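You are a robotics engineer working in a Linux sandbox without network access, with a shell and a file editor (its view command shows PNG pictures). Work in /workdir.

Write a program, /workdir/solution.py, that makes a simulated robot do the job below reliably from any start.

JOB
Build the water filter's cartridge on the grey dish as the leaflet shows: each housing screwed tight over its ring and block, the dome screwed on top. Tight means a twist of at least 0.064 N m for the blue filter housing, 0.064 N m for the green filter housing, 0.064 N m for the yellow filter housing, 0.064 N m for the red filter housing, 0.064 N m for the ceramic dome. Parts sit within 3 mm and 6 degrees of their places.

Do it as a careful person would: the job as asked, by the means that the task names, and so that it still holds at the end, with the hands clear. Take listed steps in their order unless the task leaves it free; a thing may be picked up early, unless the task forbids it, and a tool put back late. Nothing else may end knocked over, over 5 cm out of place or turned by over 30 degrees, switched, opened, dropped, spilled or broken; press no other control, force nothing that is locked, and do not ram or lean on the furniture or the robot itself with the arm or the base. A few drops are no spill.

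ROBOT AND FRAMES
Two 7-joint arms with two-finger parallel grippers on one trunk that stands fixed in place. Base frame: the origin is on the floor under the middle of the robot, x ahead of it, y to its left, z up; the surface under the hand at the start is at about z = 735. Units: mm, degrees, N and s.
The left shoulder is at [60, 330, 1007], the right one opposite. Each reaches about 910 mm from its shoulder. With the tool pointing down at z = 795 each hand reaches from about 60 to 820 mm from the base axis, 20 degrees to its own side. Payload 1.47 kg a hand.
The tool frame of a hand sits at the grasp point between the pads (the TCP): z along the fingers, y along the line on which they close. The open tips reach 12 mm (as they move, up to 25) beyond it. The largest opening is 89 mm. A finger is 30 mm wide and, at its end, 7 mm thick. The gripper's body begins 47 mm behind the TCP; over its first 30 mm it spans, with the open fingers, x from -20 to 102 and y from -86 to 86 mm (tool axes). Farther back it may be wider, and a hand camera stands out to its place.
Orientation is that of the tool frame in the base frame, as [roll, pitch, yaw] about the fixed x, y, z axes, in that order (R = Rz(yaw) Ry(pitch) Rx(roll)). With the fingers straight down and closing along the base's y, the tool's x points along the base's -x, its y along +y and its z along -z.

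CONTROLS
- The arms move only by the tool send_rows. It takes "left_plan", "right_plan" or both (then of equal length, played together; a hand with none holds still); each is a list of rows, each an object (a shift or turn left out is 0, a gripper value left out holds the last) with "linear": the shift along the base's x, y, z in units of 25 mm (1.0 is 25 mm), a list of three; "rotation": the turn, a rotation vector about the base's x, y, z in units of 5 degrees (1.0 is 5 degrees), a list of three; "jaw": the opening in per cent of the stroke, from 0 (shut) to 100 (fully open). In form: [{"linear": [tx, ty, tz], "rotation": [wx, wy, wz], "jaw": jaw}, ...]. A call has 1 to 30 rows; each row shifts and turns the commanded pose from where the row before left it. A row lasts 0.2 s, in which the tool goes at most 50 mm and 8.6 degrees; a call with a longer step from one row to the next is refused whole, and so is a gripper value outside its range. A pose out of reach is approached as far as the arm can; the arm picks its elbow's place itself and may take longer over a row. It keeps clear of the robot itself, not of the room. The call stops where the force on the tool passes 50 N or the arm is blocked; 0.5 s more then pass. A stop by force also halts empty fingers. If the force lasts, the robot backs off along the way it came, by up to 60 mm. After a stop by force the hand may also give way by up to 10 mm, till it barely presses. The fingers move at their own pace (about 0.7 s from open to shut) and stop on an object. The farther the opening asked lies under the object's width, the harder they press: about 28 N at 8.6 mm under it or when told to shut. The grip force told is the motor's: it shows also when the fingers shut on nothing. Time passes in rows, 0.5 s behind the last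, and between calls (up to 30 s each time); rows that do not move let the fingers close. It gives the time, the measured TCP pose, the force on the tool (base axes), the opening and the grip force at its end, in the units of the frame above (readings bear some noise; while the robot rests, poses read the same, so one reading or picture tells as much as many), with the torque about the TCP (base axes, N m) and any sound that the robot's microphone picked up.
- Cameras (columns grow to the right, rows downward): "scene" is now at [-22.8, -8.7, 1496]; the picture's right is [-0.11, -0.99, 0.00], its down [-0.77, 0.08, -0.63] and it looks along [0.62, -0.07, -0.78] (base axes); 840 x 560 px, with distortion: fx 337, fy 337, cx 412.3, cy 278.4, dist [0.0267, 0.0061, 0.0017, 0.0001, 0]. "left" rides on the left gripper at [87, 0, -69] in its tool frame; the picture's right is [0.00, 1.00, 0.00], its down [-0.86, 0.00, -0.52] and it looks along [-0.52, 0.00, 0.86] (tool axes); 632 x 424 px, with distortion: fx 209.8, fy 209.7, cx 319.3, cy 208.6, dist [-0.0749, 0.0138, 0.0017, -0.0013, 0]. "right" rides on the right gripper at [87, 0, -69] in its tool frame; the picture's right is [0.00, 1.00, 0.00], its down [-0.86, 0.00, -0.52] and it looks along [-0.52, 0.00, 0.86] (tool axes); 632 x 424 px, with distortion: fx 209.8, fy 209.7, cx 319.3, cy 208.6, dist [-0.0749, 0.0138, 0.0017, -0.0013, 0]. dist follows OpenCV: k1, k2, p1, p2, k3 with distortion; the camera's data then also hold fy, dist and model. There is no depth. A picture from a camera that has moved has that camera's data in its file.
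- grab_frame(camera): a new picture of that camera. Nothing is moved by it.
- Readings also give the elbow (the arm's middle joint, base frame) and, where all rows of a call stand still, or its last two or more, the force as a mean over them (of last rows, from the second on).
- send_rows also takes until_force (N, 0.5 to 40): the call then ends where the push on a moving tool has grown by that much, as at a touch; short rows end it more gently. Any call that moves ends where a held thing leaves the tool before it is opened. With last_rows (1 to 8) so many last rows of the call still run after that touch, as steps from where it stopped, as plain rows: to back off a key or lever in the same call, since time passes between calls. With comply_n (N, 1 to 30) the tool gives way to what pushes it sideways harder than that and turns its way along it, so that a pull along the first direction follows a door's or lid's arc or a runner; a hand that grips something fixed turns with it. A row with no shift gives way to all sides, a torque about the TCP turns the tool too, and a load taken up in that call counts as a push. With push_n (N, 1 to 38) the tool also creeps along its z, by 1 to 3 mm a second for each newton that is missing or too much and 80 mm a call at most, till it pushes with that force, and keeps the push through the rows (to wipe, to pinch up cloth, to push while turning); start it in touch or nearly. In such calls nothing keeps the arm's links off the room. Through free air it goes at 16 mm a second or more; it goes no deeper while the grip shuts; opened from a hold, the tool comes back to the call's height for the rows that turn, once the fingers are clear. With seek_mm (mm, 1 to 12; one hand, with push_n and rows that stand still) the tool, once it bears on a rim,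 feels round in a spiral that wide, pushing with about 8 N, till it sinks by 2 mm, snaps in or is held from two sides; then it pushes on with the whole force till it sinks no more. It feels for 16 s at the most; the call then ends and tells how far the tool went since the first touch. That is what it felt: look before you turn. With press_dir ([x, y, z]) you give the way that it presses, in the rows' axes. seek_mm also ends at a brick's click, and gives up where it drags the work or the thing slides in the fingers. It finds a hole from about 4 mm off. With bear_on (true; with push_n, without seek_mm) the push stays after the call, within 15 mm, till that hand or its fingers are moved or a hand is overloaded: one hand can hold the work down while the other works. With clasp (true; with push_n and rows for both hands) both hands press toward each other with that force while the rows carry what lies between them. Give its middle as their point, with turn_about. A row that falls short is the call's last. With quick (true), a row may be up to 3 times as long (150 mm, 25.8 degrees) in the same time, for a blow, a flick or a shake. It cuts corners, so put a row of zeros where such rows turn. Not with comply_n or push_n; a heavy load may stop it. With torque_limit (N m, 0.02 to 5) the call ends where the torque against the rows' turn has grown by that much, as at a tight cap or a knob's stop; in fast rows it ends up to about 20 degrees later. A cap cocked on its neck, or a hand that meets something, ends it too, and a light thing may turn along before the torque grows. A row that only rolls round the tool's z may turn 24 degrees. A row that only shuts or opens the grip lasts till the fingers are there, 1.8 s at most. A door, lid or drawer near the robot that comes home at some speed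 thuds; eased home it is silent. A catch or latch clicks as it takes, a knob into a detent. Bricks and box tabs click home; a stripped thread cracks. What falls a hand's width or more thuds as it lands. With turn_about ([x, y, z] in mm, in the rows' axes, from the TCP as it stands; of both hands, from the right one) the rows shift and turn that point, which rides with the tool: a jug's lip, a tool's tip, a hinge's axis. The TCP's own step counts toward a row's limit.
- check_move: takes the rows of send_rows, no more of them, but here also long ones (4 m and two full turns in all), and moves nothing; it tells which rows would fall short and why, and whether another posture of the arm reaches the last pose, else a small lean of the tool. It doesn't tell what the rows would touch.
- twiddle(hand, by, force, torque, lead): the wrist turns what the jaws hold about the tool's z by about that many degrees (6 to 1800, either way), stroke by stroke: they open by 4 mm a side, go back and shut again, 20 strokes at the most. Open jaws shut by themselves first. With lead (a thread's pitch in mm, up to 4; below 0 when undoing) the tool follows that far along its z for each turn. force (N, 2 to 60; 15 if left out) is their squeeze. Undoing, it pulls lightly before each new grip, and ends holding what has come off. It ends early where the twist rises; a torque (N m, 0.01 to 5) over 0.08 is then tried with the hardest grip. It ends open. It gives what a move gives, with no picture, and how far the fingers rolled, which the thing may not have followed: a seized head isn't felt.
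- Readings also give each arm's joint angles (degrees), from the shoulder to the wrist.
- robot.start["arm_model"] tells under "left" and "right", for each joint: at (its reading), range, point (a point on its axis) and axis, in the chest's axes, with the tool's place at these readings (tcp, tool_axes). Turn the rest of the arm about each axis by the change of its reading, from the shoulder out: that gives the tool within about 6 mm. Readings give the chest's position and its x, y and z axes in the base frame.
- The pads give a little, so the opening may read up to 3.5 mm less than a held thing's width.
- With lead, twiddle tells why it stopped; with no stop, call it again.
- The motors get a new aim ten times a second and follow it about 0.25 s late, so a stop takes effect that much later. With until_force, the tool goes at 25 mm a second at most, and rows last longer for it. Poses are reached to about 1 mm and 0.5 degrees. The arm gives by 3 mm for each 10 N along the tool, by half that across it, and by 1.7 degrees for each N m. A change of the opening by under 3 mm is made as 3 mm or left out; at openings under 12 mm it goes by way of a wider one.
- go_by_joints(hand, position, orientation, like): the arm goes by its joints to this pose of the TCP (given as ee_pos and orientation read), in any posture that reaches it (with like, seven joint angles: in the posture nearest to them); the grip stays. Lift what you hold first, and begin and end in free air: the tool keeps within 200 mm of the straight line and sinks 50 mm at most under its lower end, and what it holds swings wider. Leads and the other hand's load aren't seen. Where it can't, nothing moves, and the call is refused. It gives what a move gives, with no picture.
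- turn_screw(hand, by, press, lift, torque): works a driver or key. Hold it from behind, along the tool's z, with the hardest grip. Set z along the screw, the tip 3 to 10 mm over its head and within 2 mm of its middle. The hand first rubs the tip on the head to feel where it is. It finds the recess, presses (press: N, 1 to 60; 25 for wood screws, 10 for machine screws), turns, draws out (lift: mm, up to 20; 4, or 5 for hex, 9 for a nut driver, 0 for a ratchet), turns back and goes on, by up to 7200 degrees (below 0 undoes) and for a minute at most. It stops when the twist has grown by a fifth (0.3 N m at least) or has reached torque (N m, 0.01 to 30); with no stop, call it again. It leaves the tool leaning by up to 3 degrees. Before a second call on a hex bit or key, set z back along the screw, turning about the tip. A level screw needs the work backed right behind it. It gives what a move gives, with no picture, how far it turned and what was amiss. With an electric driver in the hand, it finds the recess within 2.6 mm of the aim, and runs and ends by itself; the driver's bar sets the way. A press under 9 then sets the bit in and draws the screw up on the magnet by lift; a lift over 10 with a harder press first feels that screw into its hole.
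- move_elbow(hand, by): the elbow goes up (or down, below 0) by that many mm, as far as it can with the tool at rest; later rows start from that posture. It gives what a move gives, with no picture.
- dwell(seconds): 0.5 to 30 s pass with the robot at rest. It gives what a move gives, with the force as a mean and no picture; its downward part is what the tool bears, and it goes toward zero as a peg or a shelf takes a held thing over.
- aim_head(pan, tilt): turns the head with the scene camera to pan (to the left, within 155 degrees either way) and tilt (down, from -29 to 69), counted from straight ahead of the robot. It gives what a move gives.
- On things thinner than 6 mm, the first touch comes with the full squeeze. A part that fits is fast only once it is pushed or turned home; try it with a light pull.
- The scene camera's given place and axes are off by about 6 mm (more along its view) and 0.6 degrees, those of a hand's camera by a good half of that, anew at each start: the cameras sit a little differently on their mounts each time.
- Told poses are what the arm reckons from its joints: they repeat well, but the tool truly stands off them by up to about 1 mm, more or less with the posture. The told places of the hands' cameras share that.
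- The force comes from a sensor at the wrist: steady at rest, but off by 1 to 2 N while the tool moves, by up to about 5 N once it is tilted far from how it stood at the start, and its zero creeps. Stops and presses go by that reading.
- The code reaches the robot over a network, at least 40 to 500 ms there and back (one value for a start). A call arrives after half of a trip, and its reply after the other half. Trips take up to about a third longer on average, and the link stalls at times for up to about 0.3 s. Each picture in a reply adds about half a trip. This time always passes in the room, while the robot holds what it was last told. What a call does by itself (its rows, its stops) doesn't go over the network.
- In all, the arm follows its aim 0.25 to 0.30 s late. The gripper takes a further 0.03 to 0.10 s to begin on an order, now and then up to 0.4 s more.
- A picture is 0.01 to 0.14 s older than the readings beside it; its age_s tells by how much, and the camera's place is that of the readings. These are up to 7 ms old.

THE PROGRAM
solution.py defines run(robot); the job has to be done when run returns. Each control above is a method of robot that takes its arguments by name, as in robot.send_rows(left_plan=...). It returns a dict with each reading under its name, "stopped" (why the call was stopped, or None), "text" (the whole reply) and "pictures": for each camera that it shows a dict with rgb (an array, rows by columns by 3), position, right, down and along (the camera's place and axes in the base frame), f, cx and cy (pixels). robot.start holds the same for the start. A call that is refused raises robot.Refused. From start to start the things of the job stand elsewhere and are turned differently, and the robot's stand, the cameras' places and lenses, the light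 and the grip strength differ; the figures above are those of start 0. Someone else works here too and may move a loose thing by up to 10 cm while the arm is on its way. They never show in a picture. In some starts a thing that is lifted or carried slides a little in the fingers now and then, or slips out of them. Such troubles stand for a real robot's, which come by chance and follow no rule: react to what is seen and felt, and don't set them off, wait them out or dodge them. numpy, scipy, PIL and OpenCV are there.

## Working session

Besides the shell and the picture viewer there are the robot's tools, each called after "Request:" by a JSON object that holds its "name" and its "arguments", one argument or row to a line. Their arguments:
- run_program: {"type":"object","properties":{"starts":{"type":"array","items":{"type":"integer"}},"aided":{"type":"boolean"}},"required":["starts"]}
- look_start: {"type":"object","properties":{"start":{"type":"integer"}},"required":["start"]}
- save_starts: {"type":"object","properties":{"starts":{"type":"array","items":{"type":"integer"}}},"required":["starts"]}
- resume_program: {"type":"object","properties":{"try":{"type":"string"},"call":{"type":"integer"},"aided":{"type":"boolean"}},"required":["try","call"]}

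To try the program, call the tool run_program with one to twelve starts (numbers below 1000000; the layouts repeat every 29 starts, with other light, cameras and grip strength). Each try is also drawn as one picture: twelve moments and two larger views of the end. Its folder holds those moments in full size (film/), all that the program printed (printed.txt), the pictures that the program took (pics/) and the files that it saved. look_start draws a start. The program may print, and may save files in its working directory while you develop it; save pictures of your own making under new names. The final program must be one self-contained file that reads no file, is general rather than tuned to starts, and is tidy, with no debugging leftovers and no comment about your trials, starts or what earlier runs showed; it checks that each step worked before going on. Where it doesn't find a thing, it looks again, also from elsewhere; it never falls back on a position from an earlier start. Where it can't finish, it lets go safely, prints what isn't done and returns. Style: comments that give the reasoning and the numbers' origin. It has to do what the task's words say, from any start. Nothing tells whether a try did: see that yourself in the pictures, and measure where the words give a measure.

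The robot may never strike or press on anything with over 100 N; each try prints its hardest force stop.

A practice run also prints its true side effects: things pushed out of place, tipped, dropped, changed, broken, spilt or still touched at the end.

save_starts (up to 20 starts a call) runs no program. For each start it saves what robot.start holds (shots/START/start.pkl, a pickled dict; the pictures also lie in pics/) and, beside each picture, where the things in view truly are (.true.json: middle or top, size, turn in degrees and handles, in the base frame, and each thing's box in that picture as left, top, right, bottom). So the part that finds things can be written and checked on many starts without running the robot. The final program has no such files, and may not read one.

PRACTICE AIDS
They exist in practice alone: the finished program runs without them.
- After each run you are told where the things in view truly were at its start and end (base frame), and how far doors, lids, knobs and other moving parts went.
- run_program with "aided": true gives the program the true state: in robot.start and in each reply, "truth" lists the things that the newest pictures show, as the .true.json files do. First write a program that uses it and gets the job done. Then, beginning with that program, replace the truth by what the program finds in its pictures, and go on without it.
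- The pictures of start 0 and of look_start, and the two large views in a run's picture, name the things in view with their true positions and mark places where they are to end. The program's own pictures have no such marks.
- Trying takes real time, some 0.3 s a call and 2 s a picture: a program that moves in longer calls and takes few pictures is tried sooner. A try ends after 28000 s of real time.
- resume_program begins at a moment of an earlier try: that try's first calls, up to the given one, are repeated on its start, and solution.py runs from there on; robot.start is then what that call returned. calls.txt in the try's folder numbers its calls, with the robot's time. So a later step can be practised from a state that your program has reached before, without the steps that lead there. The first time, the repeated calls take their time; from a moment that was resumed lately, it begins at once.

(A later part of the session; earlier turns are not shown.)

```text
joints [ -0.  32.   0.  99.   0.  48. -45.] [-0.7, 32.4, 0.6, 99.4, -0.1, 48.0, -45.1]
joints [-12.  22.   0. 116.   0.  42.  -8.] [-11.4, 22.1, -0.4, 115.8, 0.4, 41.9, -7.9]
joints [ 12.  31.   0. 101.   0.  48. -55.] [12.1, 31.2, -0.2, 101.0, 0.1, 48.0, -54.9]
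joints [ 12.  35.   0. 104.  49.  11. -61.] [10.4, 35.0, 1.1, 103.8, 47.5, 10.8, -59.4]
joints [26. 41.  0. 85.  0. 54. 56.] [26.6, 40.7, -0.6, 85.2, 0.1, 54.1, 55.8]
joints [-35. -29.   0. 138.  -0.  70.  -0.] [-34.0, -28.7, -1.0, 138.4, -0.4, 70.2, 0.4]

start 13: the program ran to its end; ended at 72 s after 43 calls; force stops 0; side effects: none; picture: runs/015_start13/film.png
truly, at the start (base frame, mm): filter dish middle [498.0, -269.0, 749.0], turned -85.0 degrees; blue sealing ring middle [732.0, -309.0, 751.0], turned -92.0 degrees; mineral stone block middle [575.0, -3.0, 747.0], turned 24.0 degrees; green sealing ring middle [738.0, -134.0, 751.0], turned -92.0 degrees; coral sand block middle [511.0, -77.0, 747.0], turned -11.0 degrees; yellow sealing ring middle [730.0, -394.0, 751.0], turned -92.0 degrees; carbon block middle [587.0, -144.0, 747.0], turned 98.0 degrees; red sealing ring middle [735.0, -219.0, 751.0], turned -92.0 degrees; resin block middle [384.0, -68.0, 747.0], turned -153.0 degrees; blue filter housing middle [691.0, 26.0, 754.0], turned 86.0 degrees; green filter housing middle [608.0, 187.0, 754.0], turned -134.0 degrees; yellow filter housing middle [529.0, 396.0, 754.0], turned 166.0 degrees; red filter housing middle [613.0, 70.0, 754.0], turned -75.0 degrees; ceramic dome middle [636.0, -86.0, 756.0], turned 95.0 degrees; wooden drainer middle [734.0, -264.0, 742.0], turned -92.0 degrees
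truly, at the end (base frame, mm): filter dish middle [498.0, -269.0, 749.0], turned -85.0 degrees; blue sealing ring middle [732.0, -309.0, 751.0], turned -92.0 degrees; mineral stone block middle [575.0, -3.0, 747.0], turned 24.0 degrees; green sealing ring middle [738.0, -134.0, 751.0], turned -92.0 degrees; coral sand block middle [511.0, -77.0, 747.0], turned -11.0 degrees; yellow sealing ring middle [730.0, -394.0, 751.0], turned -92.0 degrees; carbon block middle [587.0, -144.0, 747.0], turned 98.0 degrees; red sealing ring middle [735.0, -219.0, 751.0], turned -92.0 degrees; resin block middle [384.0, -68.0, 747.0], turned -153.0 degrees; blue filter housing middle [691.0, 26.0, 754.0], turned 86.0 degrees; green filter housing middle [608.0, 187.0, 754.0], turned -134.0 degrees; yellow filter housing middle [529.0, 396.0, 754.0], turned 166.0 degrees; red filter housing middle [613.0, 70.0, 754.0], turned -75.0 degrees; ceramic dome middle [636.0, -86.0, 756.0], turned 95.0 degrees
joints [-35. -29.   0. 138.  -0.  70.  -0.] [-33.0, -28.6, -1.9, 138.3, -0.7, 70.4, 0.7]
joints [-35. -29.   0. 138.   0.  70.  -0.] [-34.2, -28.6, -0.8, 138.3, -0.4, 70.4, 0.3]
joints [ -2.  -6.   0. 131.   2.  26.  -4.] [-2.4, -5.4, 0.0, 131.0, 2.7, 26.6, -4.4]
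joints [ 27.   5.   0. 117. -22.  35.  43.] [25.6, 5.2, 1.5, 117.0, -22.1, 34.5, 42.6]
joints [ 50.  55.   0.  69.  27.  42. -64.] [49.7, 54.5, 0.4, 69.2, 26.9, 41.5, -63.8]
joints [54. 49.  0. 86. -0. 15.  0.] [53.9, 48.7, -0.1, 85.8, -0.6, 15.6, 0.5]
joints [ 58.  55.   0.  69. -27.  42.  64.] [57.9, 54.6, -0.5, 68.9, -26.3, 41.7, 63.6]
joints [54. 44.  0. 80. -0. 31.  0.] [53.4, 44.3, 0.5, 79.9, -0.7, 30.9, 0.2]
joints [-35. -29.   0. 138.  -0.  70.  -0.] [-34.0, -28.6, -1.0, 138.3, -0.4, 70.4, 0.4]
joints [ -2.  -6.   0. 131.   2.  26.  -4.] [-3.7, -5.4, 1.4, 130.7, 2.5, 27.0, -4.0]
joints [ 27.   5.   0. 117. -22.  35.  43.] [24.5, 5.5, 2.8, 116.5, -22.2, 35.0, 43.1]
joints [  8.  11.   0. 134.   0.  35.  70.] [8.8, 11.0, -0.9, 134.5, 0.8, 34.5, 69.6]
joints [  8.   8.   0. 158.   0. -16.  -0.] [7.9, 8.3, -0.1, 157.5, -0.5, -15.6, 0.4]
joints [  8.  11.   0. 134.   0.  35. -70.] [6.1, 11.1, 1.9, 134.3, -0.8, 34.7, -69.5]
joints [  8.   4.   0. 132.   0.  45.   0.] [11.0, 3.6, -3.0, 131.7, 0.1, 44.7, 0.0]
joints [32. 37.  0. 92.  0. 51. 48.] [31.0, 36.8, 1.6, 91.9, -1.3, 51.3, 48.1]
joints [ 14.  39.   0.  99. -36.   9.  43.] [15.1, 39.0, -0.6, 98.9, -35.0, 9.1, 42.7]
joints [ 29.  21.   0. 117.   0.  42. -36.] [27.7, 21.3, 1.8, 117.0, -1.0, 41.8, -34.7]
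joints [ 19.  28.   0. 106.   0.  46.  69.] [19.4, 28.0, 0.0, 106.3, 0.2, 45.8, 69.1]
joints [ 23.  40.   0.  87.   0.  54. -87.] [23.5, 40.0, -0.6, 86.3, 0.3, 53.7, -86.6]
joints [-35. -29.   0. 138.   0.  70.  -0.] [-33.9, -28.8, -1.1, 138.4, -0.3, 70.4, 0.4]

start 14: the program ran to its end; ended at 59 s after 45 calls; force stops 0; side effects: none; picture: runs/015_start14/film.png
truly, at the start (base frame, mm): filter dish middle [552.0, 67.0, 749.0], turned -64.0 degrees; blue sealing ring middle [729.0, -155.0, 751.0], turned -90.0 degrees; mineral stone block middle [529.0, -266.0, 747.0], turned 53.0 degrees; green sealing ring middle [729.0, 20.0, 751.0], turned -90.0 degrees; coral sand block middle [580.0, -132.0, 747.0], turned 137.0 degrees; yellow sealing ring middle [729.0, -240.0, 751.0], turned -90.0 degrees; carbon block middle [599.0, -247.0, 747.0], turned -96.0 degrees; red sealing ring middle [729.0, -65.0, 751.0], turned -90.0 degrees; resin block middle [384.0, -87.0, 747.0], turned 96.0 degrees; blue filter housing middle [727.0, 229.0, 754.0], turned 151.0 degrees; green filter housing middle [572.0, 327.0, 754.0], turned -45.0 degrees; yellow filter housing middle [432.0, 324.0, 754.0], turned -158.0 degrees; red filter housing middle [667.0, 507.0, 754.0], turned 102.0 degrees; ceramic dome middle [855.0, -195.0, 756.0], turned 99.0 degrees; jug collar middle [414.0, -945.0, 744.0], turned -98.0 degrees
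truly, at the end (base frame, mm): filter dish middle [552.0, 67.0, 749.0], turned -64.0 degrees; blue sealing ring middle [729.0, -155.0, 751.0], turned -90.0 degrees; mineral stone block middle [529.0, -266.0, 747.0], turned 53.0 degrees; green sealing ring middle [729.0, 20.0, 751.0], turned -90.0 degrees; coral sand block middle [580.0, -132.0, 747.0], turned 137.0 degrees; yellow sealing ring middle [729.0, -240.0, 751.0], turned -90.0 degrees; carbon block middle [599.0, -247.0, 747.0], turned -96.0 degrees; red sealing ring middle [729.0, -65.0, 751.0], turned -90.0 degrees; resin block middle [384.0, -87.0, 747.0], turned 96.0 degrees; blue filter housing middle [727.0, 229.0, 754.0], turned 151.0 degrees; green filter housing middle [572.0, 327.0, 754.0], turned -45.0 degrees; yellow filter housing middle [432.0, 324.0, 754.0], turned -158.0 degrees; red filter housing middle [667.0, 507.0, 754.0], turned 102.0 degrees; ceramic dome middle [855.0, -195.0, 756.0], turned 99.0 degrees
joints [-35. -29.   0. 138.   0.  70.  -0.] [-34.0, -28.6, -1.1, 138.3, -0.5, 70.4, 0.1]
joints [-35. -29.   0. 138.  -0.  70.  -0.] [-34.2, -28.7, -0.8, 138.4, -0.4, 70.3, 0.3]
joints [ -2.  -6.   0. 131.   3.  26.  -4.] [-3.2, -5.6, 0.8, 131.1, 3.0, 26.6, -4.8]
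joints [ 27.   5.   0. 117. -22.  35.  43.] [26.1, 5.4, 1.2, 116.6, -22.4, 35.0, 43.3]
joints [ 28.  29.   0. 107.   0.  44. -70.] [27.5, 28.8, 0.7, 106.9, -0.5, 44.2, -69.9]
joints [ 28.  22.   0. 134.  -0.  -6.   0.] [27.8, 22.3, 0.9, 134.0, 3.3, -6.3, -3.1]
joints [ 28.  29.   0. 107.   0.  44.  70.] [28.1, 28.9, 0.0, 106.9, 0.2, 44.2, 70.0]
joints [ 28.  23.   0. 105.   0.  52.  -0.] [27.4, 23.1, 0.8, 104.8, -0.2, 51.9, 0.2]
joints [  0.  21.   0. 118.   0.  41.  33.] [0.3, 20.5, -0.2, 118.4, 0.6, 41.2, 31.9]
joints [  1.  -2.   0. 149.   0.  33. -60.] [-2.0, -1.8, 2.9, 148.7, 0.1, 33.0, -60.4]
joints [-16.  41.   0.  84.   0.  54. -68.] [-16.5, 41.2, 0.3, 84.3, -0.2, 54.4, -68.3]
joints [-35. -29.   0. 138.   0.  70.  -0.] [-34.2, -28.9, -0.9, 138.5, -0.4, 70.0, 0.3]
joints [ -2.  -6.   0. 131.   2.  26.  -4.] [-3.5, -5.5, 1.3, 131.0, 2.3, 26.7, -3.9]
joints [ 27.   5.   0. 117. -22.  35.  43.] [24.6, 5.3, 2.7, 117.0, -23.0, 34.4, 43.5]
joints [39. 42.  0. 85. -0. 53. 70.] [38.8, 42.1, 0.2, 84.5, -0.2, 53.4, 70.2]
joints [ 39.  32.   0. 117.  -0.   1.   0.] [38.7, 31.8, 0.1, 116.8, -1.4, 1.5, 1.0]
joints [ 39.  42.   0.  85.  -0.  53. -70.] [37.6, 41.9, 1.6, 84.9, -1.3, 53.1, -69.3]
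joints [39. 37.  0. 82. -0. 61.  0.] [38.8, 37.1, 0.1, 82.5, -0.1, 60.1, 0.1]
joints [  8.  14.   0. 127.  -0.  38. -83.] [6.6, 14.7, 1.0, 126.9, -0.1, 38.6, -83.5]
joints [ 21.  28.   0. 107.  -0.  45.  -6.] [20.6, 27.6, 0.2, 107.1, 0.0, 45.3, -6.3]
joints [  9.  26.   0. 110.  -0.  44.  50.] [9.2, 25.8, -0.5, 110.0, 0.4, 44.1, 49.6]
joints [-35. -29.   0. 138.  -0.  70.  -0.] [-34.0, -28.8, -1.1, 138.5, -0.3, 70.2, 0.2]

start 17: the program ran to its end; ended at 83 s after 53 calls; force stops 0; side effects: none; picture: runs/015_start17/film.png
truly, at the start (base frame, mm): filter dish middle [422.0, 61.0, 749.0], turned 71.0 degrees; blue sealing ring middle [699.0, -145.0, 751.0], turned -89.0 degrees; mineral stone block middle [599.0, -199.0, 747.0], turned 11.0 degrees; green sealing ring middle [697.0, 30.0, 751.0], turned -89.0 degrees; coral sand block middle [553.0, -314.0, 747.0], turned 19.0 degrees; yellow sealing ring middle [701.0, -230.0, 751.0], turned -89.0 degrees; carbon block middle [454.0, -238.0, 747.0], turned 151.0 degrees; red sealing ring middle [698.0, -55.0, 751.0], turned -89.0 degrees; resin block middle [533.0, -148.0, 747.0], turned -172.0 degrees; blue filter housing middle [601.0, 260.0, 754.0], turned 169.0 degrees; green filter housing middle [588.0, 119.0, 754.0], turned 103.0 degrees; yellow filter housing middle [478.0, 361.0, 754.0], turned 173.0 degrees; red filter housing middle [703.0, 236.0, 754.0], turned -145.0 degrees; ceramic dome middle [567.0, -80.0, 756.0], turned -117.0 degrees; wooden drainer middle [699.0, -100.0, 742.0], turned -89.0 degrees; leaflet middle [889.0, 22.0, 868.0], turned -91.0 degrees
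truly, at the end (base frame, mm): filter dish middle [422.0, 61.0, 749.0], turned 71.0 degrees; blue sealing ring middle [699.0, -145.0, 751.0], turned -89.0 degrees; mineral stone block middle [599.0, -199.0, 747.0], turned 11.0 degrees; green sealing ring middle [697.0, 30.0, 751.0], turned -89.0 degrees; coral sand block middle [553.0, -314.0, 747.0], turned 19.0 degrees; yellow sealing ring middle [701.0, -230.0, 751.0], turned -89.0 degrees; carbon block middle [454.0, -238.0, 747.0], turned 151.0 degrees; red sealing ring middle [698.0, -55.0, 751.0], turned -89.0 degrees; resin block middle [533.0, -148.0, 747.0], turned -172.0 degrees; blue filter housing middle [601.0, 260.0, 754.0], turned 169.0 degrees; green filter housing middle [588.0, 119.0, 754.0], turned 103.0 degrees; yellow filter housing middle [478.0, 361.0, 754.0], turned 173.0 degrees; red filter housing middle [703.0, 236.0, 754.0], turned -145.0 degrees; ceramic dome middle [567.0, -80.0, 756.0], turned -117.0 degrees
joints [-35. -29.   0. 138.   0.  70.  -0.] [-33.2, -28.8, -1.8, 138.4, -0.7, 70.3, 0.2]
joints [-35. -29.   0. 138.   0.  70.  -0.] [-34.3, -28.6, -0.7, 138.3, -0.4, 70.3, 0.2]
joints [ -2.  -6.   0. 131.   3.  26.  -4.] [-3.7, -5.5, 1.4, 131.0, 1.9, 26.7, -3.6]
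joints [ 27.   5.   0. 117. -22.  35.  43.] [25.9, 5.4, 1.3, 116.7, -22.2, 34.9, 43.0]
joints [ 37.  12.   0. 132.  -0.  35. -70.] [36.4, 12.5, 0.2, 132.3, 0.2, 35.3, -70.1]
joints [ 37.   9.   0. 156.  -0. -15.   0.] [36.2, 9.5, 0.7, 156.1, 0.9, -15.8, -0.8]
joints [ 37.  12.   0. 132.  -0.  35.  70.] [37.3, 12.4, -0.7, 132.5, 0.1, 35.1, 70.1]
joints [ 37.   5.   0. 130.  -0.  45.  -0.] [30.4, 4.9, 6.2, 130.2, -0.7, 44.6, 0.4]
joints [ 26.  39.   0.  98.  43.  13. -55.] [26.2, 38.9, 0.2, 97.6, 43.2, 12.7, -55.1]
joints [ 8. 45.  0. 78. -0. 57. 24.] [8.4, 44.8, -0.3, 78.1, 0.5, 57.1, 23.7]
joints [-35. -29.   0. 138.   0.  70.  -0.] [-33.9, -28.8, -1.0, 138.5, -0.6, 70.2, 0.3]
joints [ -2.  -6.   0. 131.   2.  26.  -4.] [-2.6, -5.5, 0.3, 131.0, 1.9, 26.6, -3.8]
joints [ 27.   5.   0. 117. -22.  35.  43.] [26.1, 5.3, 1.0, 116.9, -22.3, 34.5, 43.2]
joints [ 47.  25.   0. 113.  -0.  42.  70.] [46.8, 24.9, 0.5, 113.3, -0.5, 42.0, 70.7]
joints [ 47.  19.   0. 139.  -0.  -9.   0.] [47.5, 19.2, -0.6, 139.2, -1.6, -8.3, 1.5]
joints [ 47.  25.   0. 113.  -0.  42. -70.] [45.2, 24.9, 2.2, 113.3, -1.5, 41.9, -69.1]
joints [ 47.  19.   0. 111.  -0.  50.   0.] [47.5, 18.9, -0.3, 111.0, 0.5, 50.1, -0.2]
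joints [ 14.  33.   0. 107. -52.   9.  62.] [13.2, 33.1, 0.6, 106.8, -52.4, 9.4, 62.2]
joints [ 14.  27.   0. 107.  -0.  45.  86.] [14.1, 27.3, -0.4, 107.6, 0.3, 45.1, 86.2]
joints [  2.  18.   0. 123.   0.  40.  -2.] [0.0, 17.5, 1.9, 122.8, -0.7, 39.5, -1.1]
joints [ 12.  31.   0. 115.  31.  -0. -31.] [11.7, 30.5, 0.6, 114.9, 30.2, -0.5, -30.1]
joints [ 13.   4.   0. 142.   0.  34. -70.] [10.4, 3.6, 2.8, 142.3, -0.3, 33.9, -70.0]
joints [ 25.  37.   0. 102.  38.   8. -45.] [24.4, 37.3, 1.0, 101.8, 36.2, 7.8, -43.7]
joints [ 21.  20.   0. 119.   0.  41.  50.] [21.3, 19.6, -0.3, 119.6, 0.2, 40.8, 49.7]
joints [ 26.  29.   0. 105.  -0.  46. -18.] [25.7, 29.1, 0.6, 104.6, -0.4, 46.4, -17.6]
joints [-35. -29.   0. 138.   0.  70.  -0.] [-34.2, -28.8, -0.9, 138.5, -0.3, 70.2, -0.1]

start 19: the program ran to its end; ended at 59 s after 45 calls; force stops 0; side effects: none; picture: runs/015_start19/film.png
truly, at the start (base frame, mm): filter dish middle [503.0, -50.0, 749.0], turned -170.0 degrees; blue sealing ring middle [779.0, -255.0, 751.0], turned -90.0 degrees; mineral stone block middle [696.0, -123.0, 747.0], turned -51.0 degrees; green sealing ring middle [779.0, -80.0, 751.0], turned -90.0 degrees; coral sand block middle [721.0, 29.0, 747.0], turned -103.0 degrees; yellow sealing ring middle [779.0, -340.0, 751.0], turned -90.0 degrees; carbon block middle [629.0, -224.0, 747.0], turned -164.0 degrees; red sealing ring middle [779.0, -165.0, 751.0], turned -90.0 degrees; resin block middle [627.0, -167.0, 747.0], turned 29.0 degrees; blue filter housing middle [575.0, 135.0, 754.0], turned -7.0 degrees; green filter housing middle [505.0, 370.0, 754.0], turned 178.0 degrees; yellow filter housing middle [746.0, 180.0, 754.0], turned -171.0 degrees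; red filter housing middle [697.0, 105.0, 754.0], turned -6.0 degrees; ceramic dome middle [697.0, -376.0, 756.0], turned 151.0 degrees
truly, at the end (base frame, mm): filter dish middle [503.0, -50.0, 749.0], turned -170.0 degrees; blue sealing ring middle [779.0, -255.0, 751.0], turned -90.0 degrees; mineral stone block middle [696.0, -123.0, 747.0], turned -51.0 degrees; green sealing ring middle [779.0, -80.0, 751.0], turned -90.0 degrees; coral sand block middle [721.0, 29.0, 747.0], turned -103.0 degrees; yellow sealing ring middle [779.0, -340.0, 751.0], turned -90.0 degrees; carbon block middle [629.0, -224.0, 747.0], turned -164.0 degrees; red sealing ring middle [779.0, -165.0, 751.0], turned -90.0 degrees; resin block middle [627.0, -167.0, 747.0], turned 29.0 degrees; blue filter housing middle [575.0, 135.0, 754.0], turned -7.0 degrees; green filter housing middle [505.0, 370.0, 754.0], turned 178.0 degrees; yellow filter housing middle [746.0, 180.0, 754.0], turned -171.0 degrees; red filter housing middle [697.0, 105.0, 754.0], turned -6.0 degrees; ceramic dome middle [697.0, -376.0, 756.0], turned 151.0 degrees
joints [-35. -29.   0. 138.   0.  70.  -0.] [-32.9, -28.8, -1.8, 138.5, -0.9, 70.2, 0.6]
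joints [-35. -29.   0. 138.  -0.  70.  -0.] [-34.0, -28.8, -1.1, 138.6, -0.4, 70.0, 0.1]
joints [ -2.  -6.   0. 131.   2.  26.  -4.] [-4.3, -5.7, 1.9, 131.3, 2.9, 26.4, -4.7]
joints [ 27.   5.   0. 117. -22.  35.  43.] [26.5, 5.3, 0.6, 116.7, -22.1, 35.0, 43.1]
joints [ 41.  33.   0. 100.  -0.  47. -70.] [39.4, 33.3, 1.4, 99.6, -1.3, 47.3, -69.2]
joints [ 41.  25.   0. 128.  -0.  -4.   0.] [40.9, 25.5, -0.2, 128.3, 0.7, -3.8, -0.5]
joints [ 41.  33.   0. 100.  -0.  47.  70.] [40.6, 32.9, -0.1, 100.3, 0.1, 46.4, 69.9]
joints [41. 28.  0. 98. -0. 55.  0.] [38.6, 27.9, 2.4, 97.5, -1.3, 54.6, 0.6]
joints [ 23.  46.   0.  84.  17.  27. -33.] [22.7, 46.6, 0.9, 83.9, 16.7, 26.8, -32.2]
joints [ 19.  37.   0. 102.  -6.  16.   9.] [19.6, 37.1, -0.2, 101.8, -5.3, 16.1, 8.4]
joints [-35. -29.   0. 138.   0.  70.  -0.] [-33.9, -28.9, -1.1, 138.5, -0.5, 70.2, 0.5]
joints [ -2.  -6.   0. 131.   2.  26.  -4.] [-3.4, -5.3, 1.1, 130.9, 2.5, 26.7, -4.1]
joints [ 27.   5.   0. 117. -22.  35.  43.] [26.2, 5.5, 1.1, 116.7, -22.4, 34.7, 43.0]
joints [ 32.  24.   0. 116.  -0.  41.  70.] [32.0, 23.7, 0.3, 115.4, 0.0, 41.0, 70.0]
joints [ 32.  18.   0. 141.   0.  -9.  -0.] [31.7, 18.4, -0.1, 141.2, -3.1, -9.7, 2.5]
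joints [ 32.  24.   0. 116.  -0.  41. -70.] [30.2, 23.5, 2.2, 115.6, -1.3, 40.9, -69.4]
joints [ 32.  17.   0. 113.  -0.  49.   0.] [32.2, 17.2, 0.1, 113.4, 0.3, 49.3, -0.4]
joints [ 18.  36.   0. 103.  16.  17. -26.] [16.8, 36.3, 1.3, 102.8, 14.5, 16.9, -24.5]
joints [ 11.  31.   0. 101.  -0.  48. -41.] [12.1, 31.2, -1.7, 101.2, 1.1, 47.5, -41.2]
joints [16. 33.  0. 98. -0. 49. 13.] [16.6, 33.3, -0.6, 97.6, 0.2, 49.1, 12.8]
joints [ -4.  42.   0.  82.  -0.  55. -72.] [-4.8, 42.6, 0.9, 82.0, -0.6, 55.5, -72.4]
joints [-35. -29.   0. 138.  -0.  70.  -0.] [-33.7, -28.5, -1.4, 138.2, -0.5, 70.5, 0.4]

start 23: the program ran to its end; ended at 61 s after 47 calls; force stops 0; side effects: none; picture: runs/015_start23/film.png
truly, at the start (base frame, mm): filter dish middle [494.0, -64.0, 749.0], turned -144.0 degrees; blue sealing ring middle [696.0, -417.0, 751.0], turned -88.0 degrees; mineral stone block middle [523.0, -225.0, 747.0], turned 100.0 degrees; green sealing ring middle [690.0, -242.0, 751.0], turned -88.0 degrees; coral sand block middle [827.0, -471.0, 747.0], turned -11.0 degrees; yellow sealing ring middle [699.0, -502.0, 751.0], turned -88.0 degrees; carbon block middle [642.0, -96.0, 747.0], turned 161.0 degrees; red sealing ring middle [693.0, -327.0, 751.0], turned -88.0 degrees; resin block middle [726.0, -600.0, 747.0], turned -148.0 degrees; blue filter housing middle [402.0, 87.0, 754.0], turned 92.0 degrees; green filter housing middle [547.0, 278.0, 754.0], turned 24.0 degrees; yellow filter housing middle [488.0, 92.0, 754.0], turned -121.0 degrees; red filter housing middle [744.0, 140.0, 754.0], turned -114.0 degrees; ceramic dome middle [448.0, -424.0, 756.0], turned 40.0 degrees
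truly, at the end (base frame, mm): filter dish middle [432.0, -20.0, 749.0], turned -136.0 degrees; blue sealing ring middle [696.0, -417.0, 751.0], turned -88.0 degrees; mineral stone block middle [523.0, -225.0, 747.0], turned 100.0 degrees; green sealing ring middle [690.0, -242.0, 751.0], turned -88.0 degrees; coral sand block middle [827.0, -471.0, 747.0], turned -11.0 degrees; yellow sealing ring middle [699.0, -502.0, 751.0], turned -88.0 degrees; carbon block middle [642.0, -96.0, 747.0], turned 161.0 degrees; red sealing ring middle [693.0, -327.0, 751.0], turned -88.0 degrees; resin block middle [726.0, -600.0, 747.0], turned -148.0 degrees; blue filter housing middle [402.0, 87.0, 754.0], turned 92.0 degrees; green filter housing middle [547.0, 278.0, 754.0], turned 24.0 degrees; yellow filter housing middle [488.0, 92.0, 754.0], turned -121.0 degrees; red filter housing middle [744.0, 140.0, 754.0], turned -114.0 degrees; ceramic dome middle [448.0, -424.0, 756.0], turned 40.0 degrees
joints [-35. -29.   0. 138.   0.  70.  -0.] [-33.2, -28.7, -1.8, 138.3, -0.8, 70.4, 0.6]
joints [-35. -29.   0. 138.   0.  70.  -0.] [-33.2, -28.6, -1.5, 138.3, -1.0, 70.3, 1.0]
joints [ -2.  -6.   0. 131.   2.  26.  -4.] [-1.9, -5.4, -0.4, 130.8, 2.0, 27.0, -4.0]
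joints [ 27.   5.   0. 117. -22.  35.  43.] [25.3, 5.5, 2.1, 116.6, -22.7, 34.8, 43.6]
joints [ 42.  34.   0.  99.   0.  47. -70.] [40.2, 33.6, 2.3, 99.0, -1.5, 47.4, -69.1]
joints [ 42.  26.   0. 128.   0.  -3.  -0.] [42.0, 25.8, -0.1, 127.8, -2.1, -3.7, 1.9]
joints [42. 34.  0. 99.  0. 47. 70.] [42.8, 33.5, -0.6, 99.1, 0.1, 47.3, 69.9]
joints [42. 28.  0. 97.  0. 55. -0.] [41.0, 28.4, 1.6, 96.6, -1.3, 55.0, 0.9]
joints [15. 43.  0. 91.  5. 21. -9.] [14.9, 43.0, 0.6, 91.2, 4.7, 21.1, -9.1]
joints [-35. -29.   0. 138.   0.  70.  -0.] [-33.9, -28.9, -1.1, 138.6, -0.5, 70.0, 0.1]
joints [ -2.  -6.   0. 131.   2.  26.  -4.] [-3.6, -5.6, 1.1, 131.2, 2.8, 26.4, -4.4]
joints [ 27.   5.   0. 117. -22.  35.  43.] [26.1, 5.2, 1.3, 117.1, -22.9, 34.4, 43.7]
joints [ 40.  17.   0. 125.   0.  38.  70.] [39.1, 17.4, 0.6, 124.9, -0.3, 37.8, 70.0]
joints [ 40.  13.   0. 149.  -0. -13.   0.] [38.5, 13.4, 1.1, 149.3, -0.1, -12.8, -0.3]
joints [ 40.  17.   0. 125.   0.  38. -70.] [37.8, 17.4, 1.9, 125.0, -1.0, 37.6, -69.2]
joints [ 40.  11.   0. 123.   0.  47.  -0.] [41.1, 10.4, -1.3, 123.1, 0.3, 46.2, -0.2]
joints [ 13.  15.   0. 127.   0.  38. -21.] [12.8, 14.9, 0.0, 126.6, -0.1, 38.7, -21.5]
joints [  3.  29.   0. 116. -47.   1.  48.] [3.9, 29.2, -0.8, 115.8, -45.3, 0.2, 46.1]
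joints [-19.  32.   0. 110. -41.   3.  44.] [-18.4, 32.4, -0.1, 110.3, -39.5, 3.3, 42.5]
joints [22. 40.  0. 86.  0. 54. 49.] [22.1, 40.1, -0.2, 86.5, 0.1, 53.4, 48.5]
joints [  1.  28.   0. 120.   7.  -4.  -6.] [0.5, 28.1, 0.3, 120.5, 3.6, -3.7, -3.4]
joints [-14.   3.   0. 143.   0.  34.  21.] [-12.6, 2.9, -0.9, 142.9, 0.1, 34.2, 21.2]
joints [-35. -29.   0. 138.   0.  70.  -0.] [-34.1, -28.7, -0.9, 138.4, -0.4, 70.3, 0.1]

start 101: the program ran to its end; ended at 64 s after 47 calls; force stops 0; side effects: none; picture: runs/015_start101/film.png
truly, at the start (base frame, mm): filter dish middle [552.0, 67.0, 749.0], turned -64.0 degrees; blue sealing ring middle [729.0, -155.0, 751.0], turned -90.0 degrees; mineral stone block middle [529.0, -265.0, 747.0], turned 53.0 degrees; green sealing ring middle [729.0, 20.0, 751.0], turned -90.0 degrees; coral sand block middle [580.0, -132.0, 747.0], turned 137.0 degrees; yellow sealing ring middle [729.0, -240.0, 751.0], turned -90.0 degrees; carbon block middle [599.0, -247.0, 747.0], turned -96.0 degrees; red sealing ring middle [729.0, -65.0, 751.0], turned -90.0 degrees; resin block middle [384.0, -87.0, 747.0], turned 96.0 degrees; blue filter housing middle [727.0, 229.0, 754.0], turned 151.0 degrees; green filter housing middle [572.0, 328.0, 754.0], turned -45.0 degrees; yellow filter housing middle [432.0, 324.0, 754.0], turned -158.0 degrees; red filter housing middle [667.0, 508.0, 754.0], turned 102.0 degrees; ceramic dome middle [855.0, -195.0, 756.0], turned 99.0 degrees; wooden drainer middle [729.0, -110.0, 742.0], turned -90.0 degrees
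truly, at the end (base frame, mm): filter dish middle [571.0, -2.0, 749.0], turned -63.0 degrees; blue sealing ring middle [729.0, -155.0, 751.0], turned -90.0 degrees; mineral stone block middle [529.0, -265.0, 747.0], turned 53.0 degrees; green sealing ring middle [729.0, 20.0, 751.0], turned -90.0 degrees; coral sand block middle [580.0, -132.0, 747.0], turned 137.0 degrees; yellow sealing ring middle [729.0, -240.0, 751.0], turned -90.0 degrees; carbon block middle [599.0, -247.0, 747.0], turned -96.0 degrees; red sealing ring middle [729.0, -65.0, 751.0], turned -90.0 degrees; resin block middle [384.0, -87.0, 747.0], turned 96.0 degrees; blue filter housing middle [727.0, 229.0, 754.0], turned 151.0 degrees; green filter housing middle [572.0, 328.0, 754.0], turned -45.0 degrees; yellow filter housing middle [432.0, 324.0, 754.0], turned -158.0 degrees; red filter housing middle [667.0, 508.0, 754.0], turned 102.0 degrees; ceramic dome middle [855.0, -195.0, 756.0], turned 99.0 degrees
joints [-35. -29.   0. 138.   0.  70.  -0.] [-34.1, -28.8, -0.8, 138.5, -0.4, 70.1, 0.2]
joints [-35. -29.   0. 138.  -0.  70.  -0.] [-34.0, -28.6, -1.1, 138.3, -0.4, 70.3, 0.2]
joints [ -2.  -6.   0. 131.   2.  26.  -4.] [-3.8, -5.5, 1.4, 131.1, 2.9, 26.6, -4.8]
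joints [ 27.   5.   0. 117. -22.  35.  43.] [26.7, 5.5, 0.4, 116.6, -21.9, 34.7, 42.7]
joints [ 28.  29.   0. 107.   0.  44. -70.] [28.3, 28.9, -0.2, 106.8, 0.4, 44.5, -70.4]
joints [ 28.  22.   0. 134.  -0.  -6.   0.] [27.8, 22.3, 0.4, 134.1, 0.6, -6.6, -0.7]
joints [ 28.  29.   0. 107.   0.  44.  70.] [28.2, 29.0, -0.1, 106.7, 0.3, 44.5, 69.8]
joints [ 28.  23.   0. 105.   0.  52.   0.] [27.1, 23.1, 1.2, 104.7, -0.6, 52.0, 0.5]
joints [ 25.  44.   0.  89. -35.  16.  48.] [25.3, 44.3, -0.8, 88.8, -33.9, 15.7, 46.3]
joints [  0.  21.   0. 118.   0.  41.  71.] [0.0, 20.6, 0.3, 118.0, -0.1, 41.4, 71.0]
joints [-35. -29.   0. 138.   0.  70.  -0.] [-34.2, -28.9, -0.7, 138.6, -0.5, 70.0, 0.4]
joints [ -2.  -6.   0. 131.   2.  26.  -4.] [-3.9, -5.4, 1.6, 130.9, 2.7, 26.7, -4.4]
joints [ 27.   5.   0. 117. -22.  35.  43.] [24.5, 5.5, 2.9, 116.6, -23.1, 34.9, 43.7]
joints [33. 37.  0. 93. -0. 50. 70.] [32.8, 37.0, -0.1, 93.1, -0.2, 49.7, 69.8]
joints [ 33.  29.   0. 123.  -0.  -1.   0.] [32.6, 28.5, -0.1, 123.0, -1.0, -1.7, 0.9]
joints [ 33.  37.   0.  93.  -0.  50. -70.] [31.7, 37.2, 1.3, 92.9, -1.1, 49.7, -69.3]
joints [33. 32.  0. 90. -0. 57.  0.] [32.4, 32.3, 0.5, 90.3, -0.4, 57.2, 0.2]
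joints [ 17.  37.   0. 103.  36.   7. -41.] [15.5, 36.7, 1.4, 103.2, 33.9, 6.5, -40.2]
joints [  8.  15.   0. 127.  -0.  38.  38.] [9.1, 14.6, -1.3, 127.2, 0.6, 38.4, 37.1]
joints [ 21.  28.   0. 107.  -0.  45.  26.] [20.2, 27.6, 0.6, 107.1, -0.3, 45.3, 26.3]
joints [  9.  26.   0. 110.  -0.  44. -69.] [8.0, 25.9, 0.7, 109.9, -0.2, 44.3, -68.2]
joints [ 22.  41.   0.  97.  13.   7. -15.] [22.3, 41.0, 0.1, 97.4, 12.0, 6.7, -14.0]
joints [-35. -29.   0. 138.  -0.  70.  -0.] [-33.8, -28.8, -1.2, 138.5, -0.4, 70.1, 0.1]

start 112: the program ran to its end; ended at 59 s after 47 calls; force stops 0; side effects: none; picture: runs/015_start112/film.png
truly, at the start (base frame, mm): filter dish middle [674.0, 122.0, 749.0], turned 147.0 degrees; blue sealing ring middle [752.0, -260.0, 751.0], turned -90.0 degrees; mineral stone block middle [673.0, -202.0, 747.0], turned -96.0 degrees; green sealing ring middle [752.0, -85.0, 751.0], turned -90.0 degrees; coral sand block middle [494.0, -85.0, 747.0], turned -171.0 degrees; yellow sealing ring middle [752.0, -345.0, 751.0], turned -90.0 degrees; carbon block middle [589.0, -202.0, 747.0], turned 139.0 degrees; red sealing ring middle [752.0, -170.0, 751.0], turned -90.0 degrees; resin block middle [587.0, -82.0, 747.0], turned -57.0 degrees; blue filter housing middle [744.0, 304.0, 754.0], turned -172.0 degrees; green filter housing middle [483.0, 113.0, 754.0], turned -141.0 degrees; yellow filter housing middle [599.0, 304.0, 754.0], turned 73.0 degrees; red filter housing middle [658.0, -73.0, 754.0], turned 48.0 degrees; ceramic dome middle [600.0, -386.0, 756.0], turned -109.0 degrees
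truly, at the end (base frame, mm): filter dish middle [674.0, 122.0, 749.0], turned 147.0 degrees; blue sealing ring middle [752.0, -260.0, 751.0], turned -90.0 degrees; mineral stone block middle [673.0, -202.0, 747.0], turned -96.0 degrees; green sealing ring middle [752.0, -85.0, 751.0], turned -90.0 degrees; coral sand block middle [494.0, -85.0, 747.0], turned -171.0 degrees; yellow sealing ring middle [752.0, -345.0, 751.0], turned -90.0 degrees; carbon block middle [589.0, -202.0, 747.0], turned 139.0 degrees; red sealing ring middle [752.0, -170.0, 751.0], turned -90.0 degrees; resin block middle [587.0, -82.0, 747.0], turned -57.0 degrees; blue filter housing middle [744.0, 304.0, 754.0], turned -172.0 degrees; green filter housing middle [483.0, 113.0, 754.0], turned -141.0 degrees; yellow filter housing middle [599.0, 304.0, 754.0], turned 73.0 degrees; red filter housing middle [658.0, -73.0, 754.0], turned 48.0 degrees; ceramic dome middle [600.0, -386.0, 756.0], turned -109.0 degrees
joints [-35. -29.   0. 138.   0.  70.  -0.] [-33.5, -28.9, -1.4, 138.6, -0.8, 70.1, 0.7]
joints [-35. -29.   0. 138.   0.  70.  -0.] [-34.0, -28.7, -0.9, 138.4, -0.5, 70.2, 0.3]
joints [ -2.  -6.   0. 131.   2.  26.  -4.] [-3.4, -5.4, 1.1, 130.7, 2.5, 27.2, -4.3]
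joints [ 27.   5.   0. 117. -22.  35.  43.] [25.6, 5.3, 1.5, 117.0, -22.4, 34.3, 43.1]
joints [ 19.  45.   0.  79.   0.  56. -70.] [17.5, 45.2, 1.7, 79.3, -1.5, 55.4, -69.1]
joints [ 19.  34.   0. 113.   0.   3.  -0.] [19.1, 33.9, -0.3, 113.2, 0.9, 2.7, -0.7]
joints [19. 45.  0. 79.  0. 56. 70.] [19.1, 45.2, -0.7, 79.2, 0.7, 55.5, 69.7]
joints [19. 41.  0. 76.  0. 63. -0.] [18.1, 40.8, 0.9, 76.5, -0.6, 62.5, 0.3]
joints [ 27.  15.   0. 127.   0.  38.  71.] [27.9, 14.8, -0.7, 126.9, 0.1, 38.3, 71.1]
joints [-35. -29.   0. 138.   0.  70.  -0.] [-33.9, -28.6, -1.2, 138.2, -0.4, 70.5, 0.5]
joints [ -2.  -6.   0. 131.   2.  26.  -4.] [-3.1, -5.6, 0.6, 131.1, 2.7, 26.8, -4.5]
joints [ 27.   5.   0. 117. -22.  35.  43.] [24.6, 5.4, 2.7, 116.7, -22.2, 34.9, 42.9]
joints [ 40.  60.   0.  59. -25.  46.  61.] [41.2, 60.2, -1.7, 59.0, -23.3, 45.6, 60.6]
joints [36. 53.  0. 79.  0. 19. -0.] [35.9, 52.6, 0.6, 78.7, -0.9, 18.6, 0.5]
joints [ 32.  60.   0.  59.  25.  46. -61.] [31.3, 60.3, 1.9, 59.0, 23.4, 45.5, -60.7]
joints [36. 49.  0. 72.  0. 34. -0.] [36.0, 48.8, 0.5, 72.0, -0.3, 34.1, -0.1]
joints [12. 40.  0. 86.  0. 54. 69.] [12.4, 39.7, -0.8, 86.8, 0.5, 53.2, 68.7]
joints [ 29.  18.   0. 121.   0.  40.  36.] [29.6, 18.3, -0.1, 121.6, -0.2, 40.1, 35.9]
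joints [ 14.  26.   0. 110.   0.  44.  56.] [14.1, 25.7, -0.6, 110.1, 0.2, 44.3, 56.3]
joints [ 25.  32.   0. 100.   0.  48.  86.] [26.6, 32.2, -1.7, 99.6, 1.2, 48.4, 84.7]
joints [23. 45.  0. 78.  0. 57. 68.] [22.7, 45.3, 0.9, 77.1, -0.8, 57.8, 68.7]
joints [ -6.  25.   0. 111.   0.  44.  76.] [-6.4, 25.3, 0.4, 110.7, 0.0, 43.8, 75.4]
joints [-35. -29.   0. 138.   0.  70.  -0.] [-34.0, -28.8, -0.9, 138.5, -0.6, 70.1, 0.3]
```

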